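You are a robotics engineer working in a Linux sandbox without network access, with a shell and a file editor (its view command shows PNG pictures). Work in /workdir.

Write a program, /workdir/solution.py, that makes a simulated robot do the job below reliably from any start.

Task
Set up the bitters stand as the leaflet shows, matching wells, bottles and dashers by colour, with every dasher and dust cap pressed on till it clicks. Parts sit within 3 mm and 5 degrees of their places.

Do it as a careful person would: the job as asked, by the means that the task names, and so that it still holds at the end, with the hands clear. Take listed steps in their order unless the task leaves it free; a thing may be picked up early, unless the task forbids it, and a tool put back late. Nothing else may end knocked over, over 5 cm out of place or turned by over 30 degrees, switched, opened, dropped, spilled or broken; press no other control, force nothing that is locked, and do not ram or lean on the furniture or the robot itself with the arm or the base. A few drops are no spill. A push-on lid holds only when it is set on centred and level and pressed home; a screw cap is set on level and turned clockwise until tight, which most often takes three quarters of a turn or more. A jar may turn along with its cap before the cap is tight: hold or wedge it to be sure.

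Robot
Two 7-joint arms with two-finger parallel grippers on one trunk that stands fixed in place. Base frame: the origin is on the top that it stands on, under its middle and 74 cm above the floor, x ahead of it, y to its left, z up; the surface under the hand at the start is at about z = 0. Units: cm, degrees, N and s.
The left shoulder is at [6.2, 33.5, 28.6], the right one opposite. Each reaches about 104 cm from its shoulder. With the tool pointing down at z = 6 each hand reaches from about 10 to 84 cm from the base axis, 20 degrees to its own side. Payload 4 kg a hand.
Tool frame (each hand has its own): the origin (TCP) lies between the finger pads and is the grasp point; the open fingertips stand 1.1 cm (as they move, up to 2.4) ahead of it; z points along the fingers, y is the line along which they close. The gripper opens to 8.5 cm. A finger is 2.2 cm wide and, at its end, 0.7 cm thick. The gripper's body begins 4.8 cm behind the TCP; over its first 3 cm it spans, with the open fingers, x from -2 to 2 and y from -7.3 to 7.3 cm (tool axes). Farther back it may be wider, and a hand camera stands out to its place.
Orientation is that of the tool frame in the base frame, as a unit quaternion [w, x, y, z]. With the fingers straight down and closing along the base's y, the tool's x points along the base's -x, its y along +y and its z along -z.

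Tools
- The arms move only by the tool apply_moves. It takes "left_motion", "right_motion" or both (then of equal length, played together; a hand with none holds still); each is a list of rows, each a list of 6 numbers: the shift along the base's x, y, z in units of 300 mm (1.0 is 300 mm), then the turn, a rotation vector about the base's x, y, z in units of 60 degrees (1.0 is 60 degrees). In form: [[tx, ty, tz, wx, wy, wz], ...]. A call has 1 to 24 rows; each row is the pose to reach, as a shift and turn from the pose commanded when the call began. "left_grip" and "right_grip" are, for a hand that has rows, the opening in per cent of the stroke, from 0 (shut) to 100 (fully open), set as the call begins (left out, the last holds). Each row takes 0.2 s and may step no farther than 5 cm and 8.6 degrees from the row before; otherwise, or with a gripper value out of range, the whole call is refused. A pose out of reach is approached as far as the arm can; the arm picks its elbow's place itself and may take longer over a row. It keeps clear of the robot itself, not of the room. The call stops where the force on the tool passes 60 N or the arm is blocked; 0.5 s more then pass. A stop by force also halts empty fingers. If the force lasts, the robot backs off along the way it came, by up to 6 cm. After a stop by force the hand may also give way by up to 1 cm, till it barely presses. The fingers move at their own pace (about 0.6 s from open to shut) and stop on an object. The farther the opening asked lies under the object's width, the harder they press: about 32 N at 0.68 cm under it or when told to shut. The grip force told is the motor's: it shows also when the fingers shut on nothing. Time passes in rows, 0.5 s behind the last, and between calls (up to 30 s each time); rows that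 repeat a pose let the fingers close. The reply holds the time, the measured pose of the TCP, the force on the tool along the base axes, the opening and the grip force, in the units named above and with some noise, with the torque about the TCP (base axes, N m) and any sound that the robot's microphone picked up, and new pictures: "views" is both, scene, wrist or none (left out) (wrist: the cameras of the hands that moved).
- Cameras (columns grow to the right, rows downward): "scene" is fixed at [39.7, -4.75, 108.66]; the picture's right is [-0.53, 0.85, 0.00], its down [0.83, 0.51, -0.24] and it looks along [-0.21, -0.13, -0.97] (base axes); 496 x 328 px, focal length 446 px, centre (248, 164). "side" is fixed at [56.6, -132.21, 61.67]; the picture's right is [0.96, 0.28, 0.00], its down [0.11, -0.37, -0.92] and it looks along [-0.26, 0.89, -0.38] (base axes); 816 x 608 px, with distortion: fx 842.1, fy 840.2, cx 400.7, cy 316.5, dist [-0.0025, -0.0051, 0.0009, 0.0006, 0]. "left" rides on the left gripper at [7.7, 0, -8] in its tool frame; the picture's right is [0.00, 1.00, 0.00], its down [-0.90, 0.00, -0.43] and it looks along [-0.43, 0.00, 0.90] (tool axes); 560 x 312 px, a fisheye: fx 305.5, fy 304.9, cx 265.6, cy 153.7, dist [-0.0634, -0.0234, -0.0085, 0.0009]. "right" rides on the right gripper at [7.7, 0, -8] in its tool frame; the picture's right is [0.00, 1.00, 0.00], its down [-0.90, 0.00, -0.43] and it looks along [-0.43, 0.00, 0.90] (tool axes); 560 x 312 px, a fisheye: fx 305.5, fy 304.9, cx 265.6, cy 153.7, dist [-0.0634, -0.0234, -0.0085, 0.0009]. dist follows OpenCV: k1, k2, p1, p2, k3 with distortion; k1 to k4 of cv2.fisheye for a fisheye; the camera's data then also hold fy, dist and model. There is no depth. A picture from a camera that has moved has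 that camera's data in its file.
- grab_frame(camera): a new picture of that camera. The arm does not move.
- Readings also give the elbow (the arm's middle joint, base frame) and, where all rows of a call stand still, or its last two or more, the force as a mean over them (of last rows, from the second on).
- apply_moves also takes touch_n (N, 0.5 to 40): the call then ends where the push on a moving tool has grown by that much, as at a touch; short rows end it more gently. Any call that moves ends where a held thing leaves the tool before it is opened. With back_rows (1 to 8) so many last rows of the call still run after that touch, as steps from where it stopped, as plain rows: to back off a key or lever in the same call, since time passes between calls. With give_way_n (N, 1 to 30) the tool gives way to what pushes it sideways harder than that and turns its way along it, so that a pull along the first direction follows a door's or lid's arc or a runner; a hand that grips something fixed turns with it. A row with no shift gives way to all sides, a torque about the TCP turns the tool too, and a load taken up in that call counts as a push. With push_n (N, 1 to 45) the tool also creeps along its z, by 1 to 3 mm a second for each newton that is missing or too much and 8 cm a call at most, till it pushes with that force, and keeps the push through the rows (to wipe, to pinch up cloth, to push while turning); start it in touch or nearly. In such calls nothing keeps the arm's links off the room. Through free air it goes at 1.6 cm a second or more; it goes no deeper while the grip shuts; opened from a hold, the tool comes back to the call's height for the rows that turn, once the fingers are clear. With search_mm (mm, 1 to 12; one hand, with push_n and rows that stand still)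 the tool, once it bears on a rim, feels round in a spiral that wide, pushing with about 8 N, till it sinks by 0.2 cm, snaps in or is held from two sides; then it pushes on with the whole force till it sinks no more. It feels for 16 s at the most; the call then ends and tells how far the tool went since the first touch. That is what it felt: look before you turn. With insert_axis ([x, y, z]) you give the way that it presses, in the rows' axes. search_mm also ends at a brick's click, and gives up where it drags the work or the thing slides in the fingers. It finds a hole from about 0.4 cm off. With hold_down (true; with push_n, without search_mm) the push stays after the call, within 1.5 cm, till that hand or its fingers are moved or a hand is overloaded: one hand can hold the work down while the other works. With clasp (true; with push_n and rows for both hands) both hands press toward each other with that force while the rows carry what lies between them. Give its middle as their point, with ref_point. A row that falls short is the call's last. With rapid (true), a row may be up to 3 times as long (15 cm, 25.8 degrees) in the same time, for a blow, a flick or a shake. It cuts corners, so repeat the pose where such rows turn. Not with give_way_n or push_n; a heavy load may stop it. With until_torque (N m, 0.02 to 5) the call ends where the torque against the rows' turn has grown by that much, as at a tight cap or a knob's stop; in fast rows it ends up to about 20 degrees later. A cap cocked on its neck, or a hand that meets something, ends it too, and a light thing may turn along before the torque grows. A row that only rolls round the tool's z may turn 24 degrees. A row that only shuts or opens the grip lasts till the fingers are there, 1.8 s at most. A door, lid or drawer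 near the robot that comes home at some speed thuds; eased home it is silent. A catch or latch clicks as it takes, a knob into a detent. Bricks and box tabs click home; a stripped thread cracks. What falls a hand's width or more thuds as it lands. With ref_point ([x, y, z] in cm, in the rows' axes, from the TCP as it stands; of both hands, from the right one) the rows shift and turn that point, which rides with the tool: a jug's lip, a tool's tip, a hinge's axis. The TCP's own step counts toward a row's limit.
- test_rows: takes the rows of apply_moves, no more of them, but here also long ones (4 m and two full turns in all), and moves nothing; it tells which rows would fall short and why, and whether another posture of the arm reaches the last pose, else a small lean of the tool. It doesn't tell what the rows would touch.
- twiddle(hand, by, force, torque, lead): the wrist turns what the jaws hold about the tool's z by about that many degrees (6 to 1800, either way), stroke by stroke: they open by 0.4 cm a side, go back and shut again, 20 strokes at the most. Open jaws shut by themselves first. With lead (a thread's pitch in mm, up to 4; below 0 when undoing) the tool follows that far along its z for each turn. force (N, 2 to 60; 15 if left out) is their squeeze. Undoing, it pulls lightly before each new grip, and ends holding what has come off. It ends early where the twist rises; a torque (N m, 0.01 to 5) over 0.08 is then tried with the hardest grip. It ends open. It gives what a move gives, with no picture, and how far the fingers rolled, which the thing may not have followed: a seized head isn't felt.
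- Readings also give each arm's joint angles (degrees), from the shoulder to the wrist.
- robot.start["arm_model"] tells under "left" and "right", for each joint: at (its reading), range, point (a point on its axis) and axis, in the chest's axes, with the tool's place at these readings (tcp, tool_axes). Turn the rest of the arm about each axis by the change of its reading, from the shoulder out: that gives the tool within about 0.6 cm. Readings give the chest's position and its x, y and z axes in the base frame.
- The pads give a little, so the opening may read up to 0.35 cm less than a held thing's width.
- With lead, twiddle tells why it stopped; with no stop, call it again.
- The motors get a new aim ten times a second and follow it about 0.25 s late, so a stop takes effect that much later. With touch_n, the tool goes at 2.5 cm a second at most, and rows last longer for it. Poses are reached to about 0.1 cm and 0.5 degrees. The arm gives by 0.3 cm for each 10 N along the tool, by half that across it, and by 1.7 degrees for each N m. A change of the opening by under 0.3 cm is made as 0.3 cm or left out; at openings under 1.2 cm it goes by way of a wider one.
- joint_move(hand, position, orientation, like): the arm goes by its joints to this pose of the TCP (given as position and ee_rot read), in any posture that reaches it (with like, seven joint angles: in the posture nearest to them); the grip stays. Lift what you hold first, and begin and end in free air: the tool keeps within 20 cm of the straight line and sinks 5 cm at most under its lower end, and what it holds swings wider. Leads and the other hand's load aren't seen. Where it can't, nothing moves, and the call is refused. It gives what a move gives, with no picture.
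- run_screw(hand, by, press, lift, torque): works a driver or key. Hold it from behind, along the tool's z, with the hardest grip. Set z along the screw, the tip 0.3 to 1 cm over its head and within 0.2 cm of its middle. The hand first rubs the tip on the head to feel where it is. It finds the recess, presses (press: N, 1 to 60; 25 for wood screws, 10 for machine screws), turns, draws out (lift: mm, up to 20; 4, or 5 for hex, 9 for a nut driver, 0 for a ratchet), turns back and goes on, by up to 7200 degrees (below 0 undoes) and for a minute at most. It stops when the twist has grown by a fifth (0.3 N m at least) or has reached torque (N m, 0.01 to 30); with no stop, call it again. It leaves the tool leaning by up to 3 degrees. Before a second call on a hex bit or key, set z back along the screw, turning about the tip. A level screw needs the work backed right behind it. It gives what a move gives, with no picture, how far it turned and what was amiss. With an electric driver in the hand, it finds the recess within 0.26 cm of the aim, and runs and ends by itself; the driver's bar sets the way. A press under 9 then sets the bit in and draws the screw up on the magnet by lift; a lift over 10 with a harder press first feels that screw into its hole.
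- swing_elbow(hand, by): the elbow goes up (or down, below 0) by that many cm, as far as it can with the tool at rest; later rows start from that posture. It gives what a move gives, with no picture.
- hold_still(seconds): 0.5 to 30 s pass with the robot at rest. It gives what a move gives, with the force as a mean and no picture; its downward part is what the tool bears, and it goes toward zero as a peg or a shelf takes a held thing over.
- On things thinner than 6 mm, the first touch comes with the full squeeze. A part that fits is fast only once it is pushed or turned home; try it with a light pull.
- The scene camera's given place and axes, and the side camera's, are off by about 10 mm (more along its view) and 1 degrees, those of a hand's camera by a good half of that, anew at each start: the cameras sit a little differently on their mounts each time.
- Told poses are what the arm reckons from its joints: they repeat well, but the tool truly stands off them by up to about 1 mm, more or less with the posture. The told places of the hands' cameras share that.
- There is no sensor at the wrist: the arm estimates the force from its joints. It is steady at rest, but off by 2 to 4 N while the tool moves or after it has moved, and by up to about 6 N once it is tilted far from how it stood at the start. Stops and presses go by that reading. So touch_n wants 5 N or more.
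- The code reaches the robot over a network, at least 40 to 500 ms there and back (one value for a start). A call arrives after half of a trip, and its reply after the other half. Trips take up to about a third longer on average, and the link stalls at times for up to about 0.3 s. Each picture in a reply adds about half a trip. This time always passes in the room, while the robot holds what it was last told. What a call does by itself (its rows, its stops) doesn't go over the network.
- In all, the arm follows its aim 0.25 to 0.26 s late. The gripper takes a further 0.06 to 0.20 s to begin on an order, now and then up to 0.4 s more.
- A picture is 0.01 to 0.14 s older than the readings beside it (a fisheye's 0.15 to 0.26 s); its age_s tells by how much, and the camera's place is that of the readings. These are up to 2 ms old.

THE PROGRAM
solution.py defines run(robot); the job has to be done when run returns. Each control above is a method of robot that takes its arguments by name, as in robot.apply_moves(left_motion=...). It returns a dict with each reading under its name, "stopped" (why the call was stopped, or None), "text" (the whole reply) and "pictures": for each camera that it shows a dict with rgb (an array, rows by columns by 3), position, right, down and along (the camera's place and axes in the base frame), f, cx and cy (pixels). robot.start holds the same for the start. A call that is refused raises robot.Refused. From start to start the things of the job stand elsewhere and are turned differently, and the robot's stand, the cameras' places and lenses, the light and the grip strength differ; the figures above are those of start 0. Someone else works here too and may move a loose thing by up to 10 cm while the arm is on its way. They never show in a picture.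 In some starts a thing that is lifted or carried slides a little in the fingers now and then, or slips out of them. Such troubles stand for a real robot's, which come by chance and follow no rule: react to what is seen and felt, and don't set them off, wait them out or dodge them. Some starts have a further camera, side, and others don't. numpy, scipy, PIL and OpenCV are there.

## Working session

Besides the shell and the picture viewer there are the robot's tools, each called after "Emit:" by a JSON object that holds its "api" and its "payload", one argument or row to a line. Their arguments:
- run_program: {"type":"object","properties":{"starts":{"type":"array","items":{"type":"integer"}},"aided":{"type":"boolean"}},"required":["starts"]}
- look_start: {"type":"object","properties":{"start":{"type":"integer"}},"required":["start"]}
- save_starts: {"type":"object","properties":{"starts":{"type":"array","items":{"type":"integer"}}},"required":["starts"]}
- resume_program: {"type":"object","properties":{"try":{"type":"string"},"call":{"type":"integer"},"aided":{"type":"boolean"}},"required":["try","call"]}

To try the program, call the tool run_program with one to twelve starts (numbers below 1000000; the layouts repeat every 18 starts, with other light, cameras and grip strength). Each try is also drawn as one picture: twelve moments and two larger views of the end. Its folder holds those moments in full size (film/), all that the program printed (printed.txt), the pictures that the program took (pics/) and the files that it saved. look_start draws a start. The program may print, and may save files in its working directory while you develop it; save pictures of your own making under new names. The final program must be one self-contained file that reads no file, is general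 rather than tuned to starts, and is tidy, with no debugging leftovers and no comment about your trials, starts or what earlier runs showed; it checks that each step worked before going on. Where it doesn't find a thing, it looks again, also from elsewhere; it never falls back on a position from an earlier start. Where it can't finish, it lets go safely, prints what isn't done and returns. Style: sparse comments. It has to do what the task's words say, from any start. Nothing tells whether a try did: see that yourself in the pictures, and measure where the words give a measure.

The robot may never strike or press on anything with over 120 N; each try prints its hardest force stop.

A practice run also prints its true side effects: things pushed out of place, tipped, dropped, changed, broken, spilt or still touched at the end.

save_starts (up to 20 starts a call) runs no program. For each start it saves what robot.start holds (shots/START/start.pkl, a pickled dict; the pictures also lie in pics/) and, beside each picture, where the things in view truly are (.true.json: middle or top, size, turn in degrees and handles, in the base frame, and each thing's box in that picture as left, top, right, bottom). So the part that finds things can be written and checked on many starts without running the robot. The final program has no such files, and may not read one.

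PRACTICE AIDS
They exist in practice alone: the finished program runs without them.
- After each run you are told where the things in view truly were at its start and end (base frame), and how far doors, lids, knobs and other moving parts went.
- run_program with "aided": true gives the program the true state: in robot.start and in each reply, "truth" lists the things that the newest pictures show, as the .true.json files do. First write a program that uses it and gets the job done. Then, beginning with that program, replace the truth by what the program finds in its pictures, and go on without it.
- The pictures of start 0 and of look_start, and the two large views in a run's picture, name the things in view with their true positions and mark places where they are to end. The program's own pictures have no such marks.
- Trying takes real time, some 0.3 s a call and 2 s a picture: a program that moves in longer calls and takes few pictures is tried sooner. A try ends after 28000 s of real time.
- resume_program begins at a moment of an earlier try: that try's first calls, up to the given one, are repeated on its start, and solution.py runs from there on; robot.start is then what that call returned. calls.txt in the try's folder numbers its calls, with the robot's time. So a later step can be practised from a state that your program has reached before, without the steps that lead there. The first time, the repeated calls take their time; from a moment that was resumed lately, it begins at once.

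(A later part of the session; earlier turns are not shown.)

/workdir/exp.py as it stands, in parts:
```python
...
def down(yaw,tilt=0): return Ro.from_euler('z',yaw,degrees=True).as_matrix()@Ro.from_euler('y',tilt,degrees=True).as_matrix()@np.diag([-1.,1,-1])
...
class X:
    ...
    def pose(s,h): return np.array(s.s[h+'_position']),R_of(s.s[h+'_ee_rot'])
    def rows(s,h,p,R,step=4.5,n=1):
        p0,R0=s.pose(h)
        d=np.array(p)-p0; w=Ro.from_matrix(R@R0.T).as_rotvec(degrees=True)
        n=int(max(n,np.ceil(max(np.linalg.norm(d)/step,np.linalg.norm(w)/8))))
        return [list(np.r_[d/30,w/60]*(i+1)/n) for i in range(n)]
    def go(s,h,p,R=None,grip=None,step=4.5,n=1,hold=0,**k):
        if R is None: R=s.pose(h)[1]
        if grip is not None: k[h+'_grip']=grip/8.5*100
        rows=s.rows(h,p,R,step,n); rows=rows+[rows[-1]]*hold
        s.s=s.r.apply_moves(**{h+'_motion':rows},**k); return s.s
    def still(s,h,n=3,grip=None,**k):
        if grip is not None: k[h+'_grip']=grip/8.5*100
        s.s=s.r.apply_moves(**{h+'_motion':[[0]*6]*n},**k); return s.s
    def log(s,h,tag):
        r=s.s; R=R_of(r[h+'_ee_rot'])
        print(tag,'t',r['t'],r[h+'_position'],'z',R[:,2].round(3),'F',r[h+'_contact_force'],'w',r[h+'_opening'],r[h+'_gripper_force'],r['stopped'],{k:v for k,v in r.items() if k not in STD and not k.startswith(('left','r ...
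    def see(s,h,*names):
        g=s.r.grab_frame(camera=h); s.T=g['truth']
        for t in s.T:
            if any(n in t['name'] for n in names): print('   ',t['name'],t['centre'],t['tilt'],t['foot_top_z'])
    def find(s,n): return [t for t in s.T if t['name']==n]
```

Emit:
{"api": "run_program", "payload": {
  "starts": [9],
  "aided": true
}}

```text
start 9: the program ran to its end; ended at 72 s after 56 calls; force stops 0; side effects: none; picture: runs/004_start9/film.png
truly, at the start (base frame, cm): bitters stand middle [42.2, 11.5, 2.1], turned 85.0 degrees; red bitters bottle middle [35.0, 39.2, 6.8], turned -104.0 degrees; green bitters bottle middle [32.2, 47.8, 6.8], turned 88.0 degrees; yellow bitters bottle middle [19.4, 51.0, 6.8], turned -134.0 degrees; purple bitters bottle middle [20.2, 21.3, 6.8], turned -5.0 degrees; red dasher middle [11.8, -2.7, 3.0], turned -1.0 degrees; dust cap middle [31.8, -4.9, 1.1], turned 161.0 degrees; green dasher middle [27.3, 17.2, 3.0], turned -117.0 degrees; dust cap middle [32.8, -19.7, 1.1], turned 58.0 degrees; yellow dasher middle [38.2, -12.3, 3.0], turned -106.0 degrees; dust cap middle [46.1, -8.9, 1.1], turned -153.0 degrees; purple dasher middle [20.4, 5.4, 3.0], turned -123.0 degrees; dust cap middle [45.0, -18.9, 1.1], turned 32.0 degrees; leaflet middle [60.1, 13.9, 13.3], turned -89.0 degrees; drying block middle [22.3, -12.0, 1.0], turned -90.0 degrees
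truly, at the end (base frame, cm): bitters stand middle [42.2, 11.5, 2.1], turned 85.0 degrees; red bitters bottle middle [35.0, 39.2, 6.8], turned -104.0 degrees; green bitters bottle middle [32.2, 47.8, 6.8], turned 88.0 degrees; yellow bitters bottle middle [19.4, 51.0, 6.8], turned -134.0 degrees; purple bitters bottle middle [43.2, 22.6, 8.0], turned -5.0 degrees; red dasher middle [11.8, -2.7, 3.0], turned -1.0 degrees; dust cap middle [43.2, 22.7, 19.1], turned 161.0 degrees; green dasher middle [27.3, 17.2, 3.0], turned -117.0 degrees; dust cap middle [32.8, -19.7, 1.1], turned 58.0 degrees; yellow dasher middle [38.2, -12.3, 3.0], turned -106.0 degrees; dust cap middle [46.1, -8.9, 1.1], turned -153.0 degrees; purple dasher middle [43.2, 22.6, 16.4], turned -123.0 degrees; dust cap middle [45.0, -18.9, 1.1], turned 32.0 degrees; leaflet middle [60.1, 13.9, 13.3], turned -89.0 degrees
.9, 22.1]
    dust cap [32.8, -19.7, 1.1] 0 [0.0, 2.1]
    dust cap [46.1, -8.9, 1.1] 0 [0.0, 2.1]
    purple dasher [43.2, 22.6, 16.4] 0 [13.4, 19.3]
    dust cap [45.0, -18.9, 1.1] 0 [0.0, 2.1]
press t 65.1 [43.16, 22.62, 21.03] z [ 0. -0. -1.] F [-0.6, -1.9, 1.3] w 1.28 30.1 stopped in row 9 (right hand): the force on the tool changed by as much as was asked (hand on the other arm); the commanded pose now lies on the row's line, as far along as the tool got {'stopped in row 9 (right hand)': "the force on the tool changed by as much as was asked (hand on the other arm); the commanded pose now lies on the row's line, as far along as the tool got"}
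    dust cap [43.2, 22.7, 19.1] 0 [18.1, 20.2]
    dust cap [32.8, -19.7, 1.1] 0 [0.0, 2.1]
    dust cap [46.1, -8.9, 1.1] 0 [0.0, 2.1]
    dust cap [45.0, -18.9, 1.1] 0 [0.0, 2.1]
press t 66.9 [43.19, 22.65, 21.02] z [ 0.  0. -1.] F [-1.1, -0.8, 1.8] w 1.28 30.9 stopped in row 4 (right hand): the force on the tool changed by as much as was asked (hand on the other arm); the commanded pose now lies on the row's line, as far along as the tool got {'stopped in row 4 (right hand)': "the force on the tool changed by as much as was asked (hand on the other arm); the commanded pose now lies on the row's line, as far along as the tool got"}
    dust cap [43.2, 22.7, 19.1] 0 [18.1, 20.2]
    dust cap [32.8, -19.7, 1.1] 0 [0.0, 2.1]
    dust cap [46.1, -8.9, 1.1] 0 [0.0, 2.1]
    dust cap [45.0, -18.9, 1.1] 0 [0.0, 2.1]
press t 68.8 [43.21, 22.63, 21.02] z [ 0.  0. -1.] F [0.0, -0.4, 1.5] w 1.28 31.0 stopped in row 4 (right hand): the force on the tool changed by as much as was asked (hand on the other arm); the commanded pose now lies on the row's line, as far along as the tool got {'stopped in row 4 (right hand)': "the force on the tool changed by as much as was asked (hand on the other arm); the commanded pose now lies on the row's line, as far along as the tool got"}
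    dust cap [43.2, 22.6, 19.1] 0 [18.1, 20.2]
    dust cap [32.8, -19.7, 1.1] 0 [0.0, 2.1]
    dust cap [46.1, -8.9, 1.1] 0 [0.0, 2.1]
    dust cap [45.0, -18.9, 1.1] 0 [0.0, 2.1]
open t 70.8 [43.21, 22.67, 20.99] z [ 0. -0. -1.] F [1.1, -2.0, 1.4] w 2.94 0.1 None {}
    purple bitters bottle [43.2, 22.6, 8.0] 0 [1.2, 14.7]
    dust cap [43.2, 22.7, 19.1] 0 [18.1, 20.2]
    dust cap [32.8, -19.7, 1.1] 0 [0.0, 2.1]
    dust cap [46.1, -8.9, 1.1] 0 [0.0, 2.1]
    purple dasher [43.2, 22.6, 16.4] 0 [13.4, 19.3]
    dust cap [45.0, -18.9, 1.1] 0 [0.0, 2.1]
```

```bash
cd /workdir; d=$(ls -d runs/* | tail -1); cut -c1-260 $d/printed.txt | grep -v '1.1\] 0 \[0.0, 2.1' | head -64
```

```text
[43.17 22.56]
at t 6.1 [20.25, 21.31, 13.2] z [ 0. -0. -1.] F [-0.3, -0.6, 2.3] w 5.06 0.1 None {}
shut t 7.7 [20.25, 21.3, 13.3] z [ 0.  0. -1.] F [-0.4, -0.8, 1.1] w 2.37 30.3 None {}
up t 8.8 [20.21, 21.29, 20.23] z [-0.   -0.01 -1.  ] F [0.2, -0.1, -2.8] w 2.37 30.5 None {}
    purple bitters bottle [20.1, 21.3, 13.7] 0 [6.9, 20.5]
over t 11.9 [43.21, 22.54, 18.15] z [ 0.  0. -1.] F [-0.2, -0.5, -1.7] w 2.37 30.3 None {}
    purple bitters bottle [43.2, 22.6, 11.6] 0 [4.8, 18.3]
down t 15.2 [43.2, 22.6, 14.53] z [ 0.  0. -1.] F [-0.8, -0.8, 1.0] w 2.37 30.6 stopped in row 5 (right hand): the force on the tool changed by as much as was asked; the commanded pose now lies on the row's line, as far along as the tool got {'stopped in row 5
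    purple bitters bottle [43.2, 22.6, 8.0] 0 [1.2, 14.7]
open t 17.0 [43.2, 22.6, 14.52] z [ 0.  0. -1.] F [-0.7, -0.6, 0.7] w 4.96 0.1 None {}
    purple bitters bottle [43.1, 22.6, 8.0] 0 [1.2, 14.7]
at t 24.7 [20.36, 5.46, 3.43] z [-0. -0. -1.] F [-0.2, 0.1, 1.2] w 4.96 0.1 None {}
shut t 26.3 [20.4, 5.5, 3.54] z [ 0. -0. -1.] F [-0.9, -1.0, -0.2] w 2.62 30.4 None {}
    purple dasher [20.5, 5.4, 21.4] 1 [18.5, 24.4]
over t 32.8 [43.13, 22.6, 18.88] z [-0.  0. -1.] F [-0.6, -0.3, -1.0] w 2.62 30.7 None {}
    purple bitters bottle [43.1, 22.6, 8.0] 0 [1.2, 14.7]
    purple dasher [43.1, 22.6, 18.3] 1 [15.3, 21.3]
fine t 34.6 [43.05, 22.52, 18.62] z [ 0.01 -0.01 -1.  ] F [0.4, -0.7, 0.2] w 2.62 30.7 None {}
fine t 35.5 [43.09, 22.64, 18.7] z [-0.  0. -1.] F [-0.1, -1.4, 0.1] w 2.62 30.8 None {}
fine t 36.3 [43.07, 22.64, 18.66] z [-0.  0. -1.] F [-0.2, -1.2, 0.0] w 2.62 31.1 None {}
press t 38.7 [43.15, 22.6, 16.94] z [-0.  0. -1.] F [-1.2, 0.4, 2.8] w 2.62 30.3 stopped in row 9 (right hand): the force on the tool changed by as much as was asked; the commanded pose now lies on the row's line, as far along as the tool got {'stopped in row 
    purple bitters bottle [43.1, 22.6, 8.0] 0 [1.2, 14.7]
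    purple dasher [43.2, 22.6, 16.4] 1 [13.4, 19.4]
press t 40.5 [43.13, 22.62, 16.95] z [ 0.  0. -1.] F [0.0, -0.1, 1.2] w 2.62 31.2 stopped in row 4 (right hand): the force on the tool changed by as much as was asked; the commanded pose now lies on the row's line, as far along as the tool got {'stopped in row
    purple bitters bottle [43.2, 22.6, 8.0] 0 [1.2, 14.7]
    purple dasher [43.2, 22.6, 16.4] 1 [13.4, 19.4]
press t 42.3 [43.12, 22.64, 16.92] z [ 0.01 -0.   -1.  ] F [-0.7, -0.7, 2.2] w 2.62 31.2 stopped in row 4 (right hand): the force on the tool changed by as much as was asked; the commanded pose now lies on the row's line, as far along as the tool got {'stopped
    purple bitters bottle [43.2, 22.6, 8.0] 0 [1.2, 14.7]
    purple dasher [43.1, 22.6, 16.4] 1 [13.4, 19.4]
press t 44.0 [43.16, 22.6, 16.91] z [ 0.  0. -1.] F [-0.7, 0.4, 2.4] w 2.62 30.8 stopped in row 4 (right hand): the force on the tool changed by as much as was asked; the commanded pose now lies on the row's line, as far along as the tool got {'stopped in row 
    purple bitters bottle [43.2, 22.6, 8.0] 0 [1.2, 14.7]
    purple dasher [43.2, 22.6, 16.4] 1 [13.4, 19.4]
 22.6, 16.91]
right_ee_rot: [0.0, 0.002, 1.0, 0.0]
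right_contact_force: [-0.7, 0.4, 2.4]
right_wrist_torque: [-0.24, 0.06, -0.05]
right_opening: 2.62
right_gripper_force: 30.8
right_joint angles: [48.5, 60.2, -28.5, 37.3, 24.5, 86.1, 114.5]
right_elbow: [30.59, -6.2, 49.7]
right joints allow a turn about the tool's z of: [50.0, -60.0]
chest position: [-0.01, -0.01, 28.59]
chest axes: [[1.0, 0.0, 0.0], [0.0, 1.0, 0.0], [0.0, 0.0, 1.0]]
stopped in row 4 (right hand): the force on the tool changed by as much as was asked; the commanded pose now lies on the row's line, as far along as the tool got
open t 45.9 [43.15, 22.6, 16.87] z [ 0.  0. -1.] F [-0.4, 0.3, 0.6] w 5.06 0.0 None {}
    purple bitters bottle [43.2, 22.6, 8.0] 0 [1.2, 14.7]
    purple dasher [43.2, 22.6, 16.4] 0 [13.4, 19.3]
at t 54.6 [31.75, -4.98, 3.04] z [-0. -0. -1.] F [-0.9, 0.1, 0.9] w 3.04 0.0 None {}
shut t 56.3 [31.75, -4.97, 3.08] z [ 0. -0. -1.] F [-1.2, -0.2, 1.3] w 1.28 30.6 None {}
    dust cap [31.9, -4.9, 23.0] 0 [21.9, 24.0]
over t 62.4 [43.23, 22.6, 22.91] z [-0.  0. -1.] F [0.6, -1.9, 0.6] w 1.28 30.6 None {}
    purple bitters bottle [43.2, 22.6, 8.0] 0 [1.2, 14.7]
    dust cap [43.2, 22.6, 21.0] 0 [19.9, 22.1]
    purple dasher [43.2, 22.6, 16.4] 0 [13.4, 19.3]
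press t 65.1 [43.16, 22.62, 21.03] z [ 0. -0. -1.] F [-0.6, -1.9, 1.3] w 1.28 30.1 stopped in row 9 (right hand): the force on the tool changed by as much as was asked (hand on the other arm); the commanded pose now lies on the row's line, as far along as the 
    dust cap [43.2, 22.7, 19.1] 0 [18.1, 20.2]
press t 66.9 [43.19, 22.65, 21.02] z [ 0.  0. -1.] F [-1.1, -0.8, 1.8] w 1.28 30.9 stopped in row 4 (right hand): the force on the tool changed by as much as was asked (hand on the other arm); the commanded pose now lies on the row's line, as far along as the 
    dust cap [43.2, 22.7, 19.1] 0 [18.1, 20.2]
press t 68.8 [43.21, 22.63, 21.02] z [ 0.  0. -1.] F [0.0, -0.4, 1.5] w 1.28 31.0 stopped in row 4 (right hand): the force on the tool changed by as much as was asked (hand on the other arm); the commanded pose now lies on the row's line, as far along as the t
    dust cap [43.2, 22.6, 19.1] 0 [18.1, 20.2]
open t 70.8 [43.21, 22.67, 20.99] z [ 0. -0. -1.] F [1.1, -2.0, 1.4] w 2.94 0.1 None {}
    purple bitters bottle [43.2, 22.6, 8.0] 0 [1.2, 14.7]
    dust cap [43.2, 22.7, 19.1] 0 [18.1, 20.2]
    purple dasher [43.2, 22.6, 16.4] 0 [13.4, 19.3]
```

```bash
cd /workdir; d=runs/004_start9; sed -n '20,34p' $d/calls.txt | tr '\n' ';'; sed -i "s/r\['stopped'\],{k:v for k,v in r.items() if k not in STD and not k.startswith(('left','right'))})/[l[:230] for l in r['text'].split(chr(10)) if not l.startswith(('left_','right_','t:','chest','right joints','left joints'))])/" exp.py
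cat > solution.py <<'EOF'
import sys; sys.path.insert(0,'/workdir')
from exp import *
def run(robot):
    x=X(robot); h='right'; R=down(0); x.log(h,'start')
    for f in (6,9,12,15,18,21,25,30):
        x.still(h,5,push_n=f); x.log(h,'push %d'%f); x.see(h,'purple dasher')
    x.still(h,3,grip=5); x.log(h,'open'); B=x.pose(h)[0][:2]; x.go(h,[*B,26],R); x.see(h,'purple')
    D=np.array(x.find('purple dasher')[0]['centre'][:2]); top=x.find('purple dasher')[0]['foot_top_z'][1]
    c=np.array([31.8,-4.9])
    x.go(h,[*c,26],R,grip=3); x.go(h,[*c,6],R); x.go(h,[*c,3.1],R,step=2)
    x.still(h,3,grip=0)
    x.go(h,[*c,25],R); x.go(h,[*D,25],R); x.go(h,[*D,top+3.1+.5],R); x.go(h,[*D,top+3.1+.5],R)
    x.go(h,[*D,top+3.1-2.4],R,step=.3,touch_n=5); x.log(h,'press')
    for f in (6,9,12,15,18,21,25,30):
        x.still(h,5,push_n=f); x.log(h,'push %d'%f); x.see(h); print([t['foot_top_z'] for t in x.find('dust cap') if t['centre'][2]>5])
    x.still(h,3,grip=3); x.log(h,'open'); x.go(h,[*D,26],R); x.see(h,'purple')
EOF
```

```text
20 28.9 s grab_frame;21 31.3 s apply_moves;22 32.8 s apply_moves;23 33.0 s grab_frame;24 34.6 s apply_moves;25 35.5 s apply_moves;26 36.3 s apply_moves;27 38.7 s apply_moves;28 38.8 s grab_frame;29 40.5 s apply_moves;30 40.6 s grab_frame;31 42.3 s apply_moves;32 42.4 s grab_frame;33 44.0 s apply_moves;34 44.2 s grab_frame;
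```

Emit:
{"api": "resume_program", "payload": {
  "try": "runs/004_start9",
  "call": 27,
  "aided": true
}}

```text
start 9: the program ran to its end; ended at 89 s after 47 calls; force stops 0; side effects: none; picture: runs/005_start9/film.png
truly, at the start (base frame, cm): bitters stand middle [42.2, 11.5, 2.1], turned 85.0 degrees; red bitters bottle middle [35.0, 39.2, 6.8], turned -104.0 degrees; green bitters bottle middle [32.2, 47.8, 6.8], turned 88.0 degrees; yellow bitters bottle middle [19.4, 51.0, 6.8], turned -134.0 degrees; purple bitters bottle middle [20.2, 21.3, 6.8], turned -5.0 degrees; red dasher middle [11.8, -2.7, 3.0], turned -1.0 degrees; dust cap middle [31.8, -4.9, 1.1], turned 161.0 degrees; green dasher middle [27.3, 17.2, 3.0], turned -117.0 degrees; dust cap middle [32.8, -19.7, 1.1], turned 58.0 degrees; yellow dasher middle [38.2, -12.3, 3.0], turned -106.0 degrees; dust cap middle [46.1, -8.9, 1.1], turned -153.0 degrees; purple dasher middle [20.4, 5.4, 3.0], turned -123.0 degrees; dust cap middle [45.0, -18.9, 1.1], turned 32.0 degrees; leaflet middle [60.1, 13.9, 13.3], turned -89.0 degrees; drying block middle [22.3, -12.0, 1.0], turned -90.0 degrees
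truly, at the end (base frame, cm): bitters stand middle [42.2, 11.5, 2.1], turned 85.0 degrees; red bitters bottle middle [35.0, 39.2, 6.8], turned -104.0 degrees; green bitters bottle middle [32.2, 47.8, 6.8], turned 88.0 degrees; yellow bitters bottle middle [19.4, 51.0, 6.8], turned -134.0 degrees; purple bitters bottle middle [43.2, 22.7, 8.0], turned -5.0 degrees; red dasher middle [11.8, -2.7, 3.0], turned -1.0 degrees; dust cap middle [43.2, 22.7, 18.9], turned 158.0 degrees; green dasher middle [27.3, 17.2, 3.0], turned -117.0 degrees; dust cap middle [32.8, -19.7, 1.1], turned 58.0 degrees; yellow dasher middle [38.2, -12.3, 3.0], turned -106.0 degrees; dust cap middle [46.1, -8.9, 1.1], turned -153.0 degrees; purple dasher middle [43.2, 22.7, 16.3], turned -123.0 degrees; dust cap middle [45.0, -18.9, 1.1], turned 32.0 degrees; leaflet middle [60.1, 13.9, 13.3], turned -89.0 degrees
 -1.] F [-1.6, 0.4, 8.2] w 2.62 30.5 []
    purple dasher [43.2, 22.6, 16.4] 1 [13.4, 19.4]
push 12 t 44.0 [43.19, 22.63, 16.9] z [ 0.    0.01 -1.  ] F [-2.3, -1.2, 11.9] w 2.62 31.0 []
    purple dasher [43.2, 22.6, 16.4] 1 [13.4, 19.4]
push 15 t 45.8 [43.21, 22.64, 16.9] z [ 0.    0.01 -1.  ] F [-2.4, -1.3, 14.5] w 2.62 31.5 []
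    purple dasher [43.2, 22.7, 16.4] 1 [13.4, 19.4]
push 18 t 47.6 [43.22, 22.66, 16.79] z [ 0.    0.01 -1.  ] F [-2.4, -2.1, 17.0] w 2.62 31.4 ['heard: snap']
    purple dasher [43.2, 22.7, 16.3] 1 [13.3, 19.2]
push 21 t 49.5 [43.22, 22.68, 16.78] z [ 0.    0.01 -1.  ] F [-2.3, -2.4, 21.0] w 2.62 30.6 []
    purple dasher [43.3, 22.7, 16.3] 1 [13.3, 19.2]
push 25 t 51.3 [43.28, 22.77, 16.77] z [ 0.01  0.01 -1.  ] F [-1.7, -4.6, 24.2] w 2.62 30.9 []
    purple dasher [43.3, 22.8, 16.3] 0 [13.3, 19.2]
push 30 t 53.1 [43.32, 22.71, 16.42] z [ 0.01  0.01 -1.  ] F [-3.1, -4.3, 27.9] w 2.62 30.4 []
    purple dasher [43.3, 22.8, 16.3] 1 [13.3, 19.2]
open t 55.4 [43.3, 22.67, 16.45] z [ 0.01  0.01 -1.  ] F [-0.7, -0.5, 1.3] w 4.99 0.0 []
    purple bitters bottle [43.2, 22.6, 8.0] 0 [1.2, 14.7]
    purple dasher [43.2, 22.6, 16.3] 0 [13.3, 19.2]
press t 71.5 [43.28, 22.57, 20.95] z [-0.  0. -1.] F [-0.1, -0.9, 2.0] w 1.28 31.1 ["stopped in row 8 (right hand): the force on the tool changed by as much as was asked (hand on the other arm); the commanded pose now lies on the row's line, as far along as the tool got"]
push 6 t 73.1 [43.28, 22.57, 20.94] z [-0. -0. -1.] F [-1.2, -2.2, 5.7] w 1.28 31.0 []
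[[17.9, 20.0]]
push 9 t 74.9 [43.28, 22.58, 20.93] z [-0. -0. -1.] F [-1.5, -2.2, 9.4] w 1.28 30.9 []
[[17.9, 20.0]]
push 12 t 76.8 [43.3, 22.61, 20.92] z [ 0.  0. -1.] F [-1.8, -2.8, 12.0] w 1.28 30.9 []
[[17.9, 20.0]]
push 15 t 78.6 [43.3, 22.63, 20.92] z [-0.  0. -1.] F [-1.4, -2.6, 14.0] w 1.28 30.9 []
[[17.9, 20.0]]
push 18 t 80.4 [43.27, 22.62, 20.82] z [ 0.  0. -1.] F [-0.3, -0.4, 18.3] w 1.28 31.0 ['heard: snap']
[[17.8, 19.9]]
push 21 t 82.2 [43.27, 22.64, 20.81] z [ 0.  0. -1.] F [0.3, -1.0, 20.2] w 1.28 30.7 []
[[17.8, 19.9]]
push 25 t 84.0 [43.31, 22.66, 20.63] z [ 0.  0. -1.] F [-1.0, -2.2, 24.2] w 1.28 31.7 []
[[17.8, 19.9]]
push 30 t 85.8 [43.31, 22.67, 20.26] z [ 0.01  0.   -1.  ] F [-0.9, -2.3, 27.6] w 1.28 30.4 []
[[17.8, 19.9]]
open t 88.1 [43.27, 22.67, 20.27] z [ 0.01  0.   -1.  ] F [-0.2, 0.0, 0.1] w 2.94 0.0 []
    purple bitters bottle [43.2, 22.7, 8.0] 0 [1.2, 14.7]
    purple dasher [43.2, 22.7, 16.3] 0 [13.3, 19.2]
```

```bash
cd /workdir; d=$(ls -d runs/* | tail -1); cut -c1-420 $d/printed.txt | head -20
```

```text
start t 38.7 [43.17, 22.6, 16.94] z [-0.  0. -1.] F [-1.2, 0.4, 2.8] w 2.62 30.8 ["stopped in row 9 (right hand): the force on the tool changed by as much as was asked; the commanded pose now lies on the row's line, as far along as the tool got"]
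push 6 t 40.3 [43.18, 22.61, 16.93] z [-0.  0. -1.] F [-1.3, 0.0, 6.2] w 2.62 30.6 []
    purple dasher [43.2, 22.6, 16.4] 1 [13.4, 19.4]
push 9 t 42.2 [43.15, 22.6, 16.92] z [ 0.  0. -1.] F [-1.6, 0.4, 8.2] w 2.62 30.5 []
    purple dasher [43.2, 22.6, 16.4] 1 [13.4, 19.4]
push 12 t 44.0 [43.19, 22.63, 16.9] z [ 0.    0.01 -1.  ] F [-2.3, -1.2, 11.9] w 2.62 31.0 []
    purple dasher [43.2, 22.6, 16.4] 1 [13.4, 19.4]
push 15 t 45.8 [43.21, 22.64, 16.9] z [ 0.    0.01 -1.  ] F [-2.4, -1.3, 14.5] w 2.62 31.5 []
    purple dasher [43.2, 22.7, 16.4] 1 [13.4, 19.4]
push 18 t 47.6 [43.22, 22.66, 16.79] z [ 0.    0.01 -1.  ] F [-2.4, -2.1, 17.0] w 2.62 31.4 ['heard: snap']
    purple dasher [43.2, 22.7, 16.3] 1 [13.3, 19.2]
push 21 t 49.5 [43.22, 22.68, 16.78] z [ 0.    0.01 -1.  ] F [-2.3, -2.4, 21.0] w 2.62 30.6 []
    purple dasher [43.3, 22.7, 16.3] 1 [13.3, 19.2]
push 25 t 51.3 [43.28, 22.77, 16.77] z [ 0.01  0.01 -1.  ] F [-1.7, -4.6, 24.2] w 2.62 30.9 []
    purple dasher [43.3, 22.8, 16.3] 0 [13.3, 19.2]
push 30 t 53.1 [43.32, 22.71, 16.42] z [ 0.01  0.01 -1.  ] F [-3.1, -4.3, 27.9] w 2.62 30.4 []
    purple dasher [43.3, 22.8, 16.3] 1 [13.3, 19.2]
open t 55.4 [43.3, 22.67, 16.45] z [ 0.01  0.01 -1.  ] F [-0.7, -0.5, 1.3] w 4.99 0.0 []
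    purple bitters bottle [43.2, 22.6, 8.0] 0 [1.2, 14.7]
    purple dasher [43.2, 22.6, 16.3] 0 [13.3, 19.2]
```

```bash
cd /workdir
cat > solution.py <<'EOF'
import sys; sys.path.insert(0,'/workdir')
from exp import *
def run(robot):
    x=X(robot); h='right'; R=down(0)
    x.go('left',[40,55,38]); x.see(h)
    B=np.array(x.find('purple bitters bottle')[0]['centre'][:2])
    def trial(name,B,z0,off,R=R,search=None):
        P=B+off
        x.go(h,[*P,z0+.5],R); x.go(h,[*P,z0+.5],R)
        x.go(h,[*P,z0-2.0],R,step=.3,touch_n=5); z1=x.pose(h)[0]
        msg=''
        if search and z1[2]>z0-.8:
            x.still(h,3,push_n=10,search_mm=search); msg=x.s['text'].split('\n')[-1][:300]
        x.see(h); t=[t for t in x.find(name) if t['centre'][2]>5][0]
        print('off',off,'z',z1-[*B,z0],x.pose(h)[0]-[*B,z0],t['centre'],t['tilt'],x.find('purple bitters bottle')[0]['centre'],x.s['t'],msg)
        p=x.pose(h)[0]; x.go(h,[*p[:2],z0+.8],R,step=1)
    z0=14.7+3.5
    for off in ([.1,0],[0,.15],[-.2,0],[0,-.25],[.3,0]): trial('purple dasher',B,z0,np.array(off))
    for off in ([0,.3],[-.4,0]): trial('purple dasher',B,z0,np.array(off),search=5)
    B=np.array(x.find('purple bitters bottle')[0]['centre'][:2])
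    trial('purple dasher',B,z0,np.zeros(2)); x.go(h,[*B,z0-2],R,step=.3,touch_n=5); x.still(h,10,push_n=20); x.log(h,'push')
    x.still(h,3,grip=5); x.go(h,[*B,26],R); x.see(h)
    D=np.array(x.find('purple dasher')[0]['centre'][:2]); top=x.find('purple dasher')[0]['foot_top_z'][1]
    c=np.array([31.8,-4.9])
    x.go(h,[*c,26],R,grip=3); x.go(h,[*c,6],R); x.go(h,[*c,3.1],R,step=2)
    x.still(h,3,grip=0)
    x.go(h,[*c,25],R); x.go(h,[*D,25],R); z0=top+3.1
    for off in ([0,0],[.1,0],[0,.15],[-.2,0],[0,-.25],[.3,0]): trial('dust cap',D,z0,np.array(off))
    for off in ([0,.3],[-.4,0]): trial('dust cap',D,z0,np.array(off),search=5)
EOF
```

```text
(no output)
```

Emit:
{"api": "resume_program", "payload": {
  "try": "runs/004_start9",
  "call": 26,
  "aided": true
}}

```text
start 9: the program crashed; ended at 133 s after 59 calls; force stops 0; side effects: bit dust0 is still touched; picture: runs/006_start9/film.png
truly, at the start (base frame, cm): bitters stand middle [42.2, 11.5, 2.1], turned 85.0 degrees; red bitters bottle middle [35.0, 39.2, 6.8], turned -104.0 degrees; green bitters bottle middle [32.2, 47.8, 6.8], turned 88.0 degrees; yellow bitters bottle middle [19.4, 51.0, 6.8], turned -134.0 degrees; purple bitters bottle middle [20.2, 21.3, 6.8], turned -5.0 degrees; red dasher middle [11.8, -2.7, 3.0], turned -1.0 degrees; dust cap middle [31.8, -4.9, 1.1], turned 161.0 degrees; green dasher middle [27.3, 17.2, 3.0], turned -117.0 degrees; dust cap middle [32.8, -19.7, 1.1], turned 58.0 degrees; yellow dasher middle [38.2, -12.3, 3.0], turned -106.0 degrees; dust cap middle [46.1, -8.9, 1.1], turned -153.0 degrees; purple dasher middle [20.4, 5.4, 3.0], turned -123.0 degrees; dust cap middle [45.0, -18.9, 1.1], turned 32.0 degrees; leaflet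 middle [60.1, 13.9, 13.3], turned -89.0 degrees; drying block middle [22.3, -12.0, 1.0], turned -90.0 degrees
truly, at the end (base frame, cm): bitters stand middle [42.2, 11.5, 2.1], turned 85.0 degrees; red bitters bottle middle [35.0, 39.2, 6.8], turned -104.0 degrees; green bitters bottle middle [32.2, 47.8, 6.8], turned 88.0 degrees; yellow bitters bottle middle [19.4, 51.0, 6.8], turned -134.0 degrees; purple bitters bottle middle [43.3, 22.6, 8.0], turned -4.0 degrees; red dasher middle [11.8, -2.7, 3.0], turned -1.0 degrees; dust cap middle [47.0, 6.6, 3.7], turned 160.0 degrees; green dasher middle [27.3, 17.2, 3.0], turned -117.0 degrees; dust cap middle [32.8, -19.7, 1.1], turned 58.0 degrees; yellow dasher middle [38.2, -12.3, 3.0], turned -106.0 degrees; dust cap middle [46.1, -8.9, 1.1], turned -153.0 degrees; purple dasher middle [46.9, 6.6, 1.3], turned 174.0 degrees; dust cap middle [45.0, -18.9, 1.1], turned 32.0 degrees; leaflet middle [60.1, 13.9, 13.3], turned -89.0 degrees; drying block middle [22.3, -12.0, 1.0], turned -90.0 degrees
off [0.1 0. ] z [ 0.07 -0.01 -1.27] [ 0.07 -0.01 -1.27] [43.2, 22.6, 16.4] 1 [43.2, 22.6, 8.0] 43.0 
off [0.   0.15] z [ 0.06  0.22 -0.02] [ 0.06  0.22 -0.02] [43.2, 22.8, 17.6] 1 [43.1, 22.6, 8.0] 47.9 
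off [-0.2  0. ] z [-0.21  0.1  -0.03] [-0.21  0.1  -0.03] [42.9, 22.7, 17.7] 1 [43.1, 22.6, 8.0] 52.1 
off [ 0.   -0.25] z [ 0.04 -0.27 -0.02] [ 0.04 -0.27 -0.02] [43.2, 22.4, 17.7] 1 [43.1, 22.6, 8.0] 56.3 
off [0.3 0. ] z [ 0.32  0.03 -0.02] [ 0.32  0.03 -0.02] [43.4, 22.7, 17.7] 1 [43.2, 22.6, 8.0] 60.6 
off [0.  0.3] z [-0.02  0.32 -0.01] [-0.49  0.54  0.03] [42.6, 23.2, 17.7] 1 [43.0, 22.7, 8.0] 82.3 chest axes: [[1.0, 0.0, 0.0001], [0.0, 1.0, 0.0001], [-0.0001, -0.0001, 1.0]]
off [-0.4  0. ] z [-0.4  -0.07 -0.01] [-0.83  0.12  0.05] [42.3, 22.7, 17.7] 1 [43.0, 22.7, 8.0] 103.8 chest axes: [[1.0, 0.0, 0.0001], [0.0, 1.0, 0.0001], [-0.0001, -0.0001, 1.0]]
off [0. 0.] z [ 0.06 -0.01 -0.01] [ 0.06 -0.01 -0.01] [43.1, 22.7, 17.7] 1 [43.2, 22.6, 8.0] 108.0 
push t 113.5 [43.08, 22.87, 18.16] z [ 0.01  0.01 -1.  ] F [-1.7, -2.9, 18.2] w 2.62 30.5 []
Traceback (most recent call last):
  File "solution.py", line 28, in run
    for off in ([0,0],[.1,0],[0,.15],[-.2,0],[0,-.25],[.3,0]): trial('dust cap',D,z0,np.array(off))
                                                               ~~~~~^^^^^^^^^^^^^^^^^^^^^^^^^^^^^^^
  File "solution.py", line 14, in trial
    x.see(h); t=[t for t in x.find(name) if t['centre'][2]>5][0]
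                ~~~~~~~~~~~~~~~~~~~~~~~~~~~~~~~~~~~~~~~~~~~~~^^^
IndexError: list index out of range
```

```bash
cd /workdir; d=$(ls -d runs/* | tail -1); cut -c1-420 $d/printed.txt | head -9
```

```text
off [0.1 0. ] z [ 0.07 -0.01 -1.27] [ 0.07 -0.01 -1.27] [43.2, 22.6, 16.4] 1 [43.2, 22.6, 8.0] 43.0 
off [0.   0.15] z [ 0.06  0.22 -0.02] [ 0.06  0.22 -0.02] [43.2, 22.8, 17.6] 1 [43.1, 22.6, 8.0] 47.9 
off [-0.2  0. ] z [-0.21  0.1  -0.03] [-0.21  0.1  -0.03] [42.9, 22.7, 17.7] 1 [43.1, 22.6, 8.0] 52.1 
off [ 0.   -0.25] z [ 0.04 -0.27 -0.02] [ 0.04 -0.27 -0.02] [43.2, 22.4, 17.7] 1 [43.1, 22.6, 8.0] 56.3 
off [0.3 0. ] z [ 0.32  0.03 -0.02] [ 0.32  0.03 -0.02] [43.4, 22.7, 17.7] 1 [43.2, 22.6, 8.0] 60.6 
off [0.  0.3] z [-0.02  0.32 -0.01] [-0.49  0.54  0.03] [42.6, 23.2, 17.7] 1 [43.0, 22.7, 8.0] 82.3 chest axes: [[1.0, 0.0, 0.0001], [0.0, 1.0, 0.0001], [-0.0001, -0.0001, 1.0]]
off [-0.4  0. ] z [-0.4  -0.07 -0.01] [-0.83  0.12  0.05] [42.3, 22.7, 17.7] 1 [43.0, 22.7, 8.0] 103.8 chest axes: [[1.0, 0.0, 0.0001], [0.0, 1.0, 0.0001], [-0.0001, -0.0001, 1.0]]
off [0. 0.] z [ 0.06 -0.01 -0.01] [ 0.06 -0.01 -0.01] [43.1, 22.7, 17.7] 1 [43.2, 22.6, 8.0] 108.0 
push t 113.5 [43.08, 22.87, 18.16] z [ 0.01  0.01 -1.  ] F [-1.7, -2.9, 18.2] w 2.62 30.5 []
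```

```bash
cd /workdir
cat > solution.py <<'EOF'
import sys; sys.path.insert(0,'/workdir')
from exp import *
def run(robot):
    x=X(robot); h='right'; R=down(0)
    x.go('left',[40,55,38]); x.go(h,[38,5,27],R)
    c=x.pose(h)[0]*0; p0,R0=x.pose(h)
    def mv(d,n=1,hold=0,tag='',**k):
        nonlocal c
        d=np.array(d,float); rows=[[*(d/30*(i+1)/n),0,0,0] for i in range(n)]; rows+=[rows[-1]]*hold
        x.s=robot.apply_moves(right_motion=rows,**k); c=c+d
        p,Rm=x.pose(h); print(tag,d,'err mm',(10*(p-p0-c)).round(1),Ro.from_matrix(Rm@R0.T).as_rotvec(degrees=True),x.s['t'],x.s['right_contact_force'])
    mv([0,0,0]); mv([0,0,0],5)
    for i in range(3): mv([0,0,-1],2)
    for d in ([.03,0,0],[.03,0,0],[.03,0,0],[-.03,0,0],[-.03,0,0],[-.03,0,0],[0,.05,0],[0,.05,0],[0,-.05,0],[0,-.05,0]): mv(d)
    mv([0,0,0],10)
    for i in range(4): mv([0,0,-.2],1)
    mv([0,0,1],2)
    for i in range(3): mv([0,0,-.3],2,touch_n=5)
    mv([0,0,1],2)
    for i in range(3): mv([0,0,-.3],2,touch_n=5)
    mv([0,0,1],2,hold=5); mv([0,0,-1],2,hold=5); mv([5,0,0],2,hold=5); mv([-5,0,0],2,hold=5)
EOF
```

```text
(no output)
```

Emit:
{"api": "run_program", "payload": {
  "starts": [9]
}}

```text
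start 9: the program ran to its end; ended at 42 s after 34 calls; force stops 0; side effects: none; picture: runs/007_start9/film.png
truly, at the start (base frame, cm): bitters stand middle [42.2, 11.5, 2.1], turned 85.0 degrees; red bitters bottle middle [35.0, 39.2, 6.8], turned -104.0 degrees; green bitters bottle middle [32.2, 47.8, 6.8], turned 88.0 degrees; yellow bitters bottle middle [19.4, 51.0, 6.8], turned -134.0 degrees; purple bitters bottle middle [20.2, 21.3, 6.8], turned -5.0 degrees; red dasher middle [11.8, -2.7, 3.0], turned -1.0 degrees; dust cap middle [31.8, -4.9, 1.1], turned 161.0 degrees; green dasher middle [27.3, 17.2, 3.0], turned -117.0 degrees; dust cap middle [32.8, -19.7, 1.1], turned 58.0 degrees; yellow dasher middle [38.2, -12.3, 3.0], turned -106.0 degrees; dust cap middle [46.1, -8.9, 1.1], turned -153.0 degrees; purple dasher middle [20.4, 5.4, 3.0], turned -123.0 degrees; dust cap middle [45.0, -18.9, 1.1], turned 32.0 degrees; leaflet middle [60.1, 13.9, 13.3], turned -89.0 degrees; drying block middle [22.3, -12.0, 1.0], turned -90.0 degrees
truly, at the end (base frame, cm): bitters stand middle [42.2, 11.5, 2.1], turned 85.0 degrees; red bitters bottle middle [35.0, 39.2, 6.8], turned -104.0 degrees; green bitters bottle middle [32.2, 47.8, 6.8], turned 88.0 degrees; yellow bitters bottle middle [19.4, 51.0, 6.8], turned -134.0 degrees; purple bitters bottle middle [20.2, 21.3, 6.8], turned -5.0 degrees; red dasher middle [11.8, -2.7, 3.0], turned -1.0 degrees; dust cap middle [31.8, -4.9, 1.1], turned 161.0 degrees; green dasher middle [27.3, 17.2, 3.0], turned -117.0 degrees; dust cap middle [32.8, -19.7, 1.1], turned 58.0 degrees; yellow dasher middle [38.2, -12.3, 3.0], turned -106.0 degrees; dust cap middle [46.1, -8.9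, 1.1], turned -153.0 degrees; purple dasher middle [20.4, 5.4, 3.0], turned -123.0 degrees; dust cap middle [45.0, -18.9, 1.1], turned 32.0 degrees; leaflet middle [60.1, 13.9, 13.3], turned -89.0 degrees; drying block middle [22.3, -12.0, 1.0], turned -90.0 degrees
 [0. 0. 0.] err mm [-0.2  0.3 -0.2] [0. 0. 0.] 5.6 [-0.1, -0.4, 0.6]
 [0. 0. 0.] err mm [ 0.   0.5 -1.3] [0. 0. 0.] 8.0 [-0.8, -1.0, 0.7]
 [ 0.  0. -1.] err mm [ 0.   0.7 -1.2] [0. 0. 0.] 9.0 [-0.2, -0.8, 1.6]
 [ 0.  0. -1.] err mm [-0.1  0.5 -0.4] [0. 0. 0.] 10.1 [-0.3, 0.3, 1.6]
 [ 0.  0. -1.] err mm [ 0.1  0.9 -1.3] [-0.11  0.    0.  ] 11.1 [0.1, 0.0, 1.6]
 [0.03 0.   0.  ] err mm [-0.2  1.  -1. ] [0. 0. 0.] 11.9 [0.0, -0.1, 1.7]
 [0.03 0.   0.  ] err mm [-0.5  1.  -1. ] [0. 0. 0.] 12.7 [0.1, 0.0, 1.7]
 [0.03 0.   0.  ] err mm [-0.8  1.  -1. ] [0. 0. 0.] 13.5 [0.1, -0.1, 1.6]
 [-0.03  0.    0.  ] err mm [-0.5  1.  -1. ] [0. 0. 0.] 14.3 [0.0, 0.0, 1.6]
 [-0.03  0.    0.  ] err mm [-0.2  1.  -1. ] [0. 0. 0.] 15.2 [0.1, 0.0, 1.6]
 [-0.03  0.    0.  ] err mm [ 0.1  1.  -1. ] [0. 0. 0.] 16.0 [0.1, -0.1, 1.6]
 [0.   0.05 0.  ] err mm [ 0.1  0.5 -1. ] [0. 0. 0.] 16.9 [0.2, -0.1, 1.5]
 [0.   0.05 0.  ] err mm [-0.2  0.9 -1.2] [0. 0. 0.] 17.7 [-0.7, -1.1, 0.4]
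 [ 0.   -0.05  0.  ] err mm [-0.2  1.4 -0.7] [0. 0. 0.] 18.5 [-0.5, -1.0, 0.4]
 [ 0.   -0.05  0.  ] err mm [-0.1  0.3 -0.7] [0. 0. 0.] 19.4 [-0.3, -0.4, 0.9]
 [0. 0. 0.] err mm [-0.1  0.3 -0.8] [0. 0. 0.] 22.0 [-0.4, -0.3, 0.9]
 [ 0.   0.  -0.2] err mm [ 0.   0.6 -1.2] [0. 0. 0.] 22.8 [0.7, -0.1, 0.7]
 [ 0.   0.  -0.2] err mm [ 0.1  0.6 -1. ] [0. 0. 0.] 23.7 [-0.9, -0.1, 1.0]
 [ 0.   0.  -0.2] err mm [-0.1  0.8 -1.9] [0. 0. 0.] 24.6 [-0.1, 0.8, 1.7]
 [ 0.   0.  -0.2] err mm [-0.1  0.8 -0.5] [0. 0. 0.] 25.4 [0.1, 0.0, 1.4]
 [0. 0. 1.] err mm [ 0.   1.2 -0.2] [ 0.   -0.    0.11] 26.4 [-0.9, -0.5, -1.9]
 [ 0.   0.  -0.3] err mm [ 0.   0.9 -0.8] [0. 0. 0.] 27.4 [-0.1, -0.4, 0.0]
 [ 0.   0.  -0.3] err mm [ 0.2  0.7 -0.7] [0. 0. 0.] 28.5 [-0.4, 0.2, 0.8]
 [ 0.   0.  -0.3] err mm [ 0.1  1.1 -0.9] [0. 0. 0.] 29.5 [-0.9, 0.1, 2.4]
 [0. 0. 1.] err mm [-0.2  0.5 -0.6] [ 0.   -0.    0.11] 30.5 [-1.1, -1.2, -0.8]
 [ 0.   0.  -0.3] err mm [ 0.   0.6 -0.4] [0. 0. 0.] 31.5 [0.3, -1.4, 0.2]
 [ 0.   0.  -0.3] err mm [ 0.1  0.8 -1.1] [0. 0. 0.] 32.6 [-0.3, 0.0, 0.7]
 [ 0.   0.  -0.3] err mm [ 0.2  0.8 -0.6] [0. 0. 0.] 33.6 [-0.1, -0.2, 1.7]
 [0. 0. 1.] err mm [ 0.1  0.7 -1.1] [0. 0. 0.] 35.7 [0.0, -1.1, -1.1]
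 [ 0.  0. -1.] err mm [ 0.1  0.9 -0.8] [0. 0. 0.] 37.7 [-1.0, -1.0, 1.5]
 [5. 0. 0.] err mm [-0.3  1.  -1.2] [0. 0. 0.] 39.8 [-1.3, 0.1, 0.4]
 [-5.  0.  0.] err mm [ 0.1  0.8 -1. ] [0. 0. 0.] 41.8 [-1.1, -0.4, 0.4]
```

```bash
cd /workdir; d=$(ls -d runs/* | tail -1); cut -c1-420 $d/printed.txt | head -5
```

```text
 [0. 0. 0.] err mm [-0.2  0.3 -0.2] [0. 0. 0.] 5.6 [-0.1, -0.4, 0.6]
 [0. 0. 0.] err mm [ 0.   0.5 -1.3] [0. 0. 0.] 8.0 [-0.8, -1.0, 0.7]
 [ 0.  0. -1.] err mm [ 0.   0.7 -1.2] [0. 0. 0.] 9.0 [-0.2, -0.8, 1.6]
 [ 0.  0. -1.] err mm [-0.1  0.5 -0.4] [0. 0. 0.] 10.1 [-0.3, 0.3, 1.6]
 [ 0.  0. -1.] err mm [ 0.1  0.9 -1.3] [-0.11  0.    0.  ] 11.1 [0.1, 0.0, 1.6]
```

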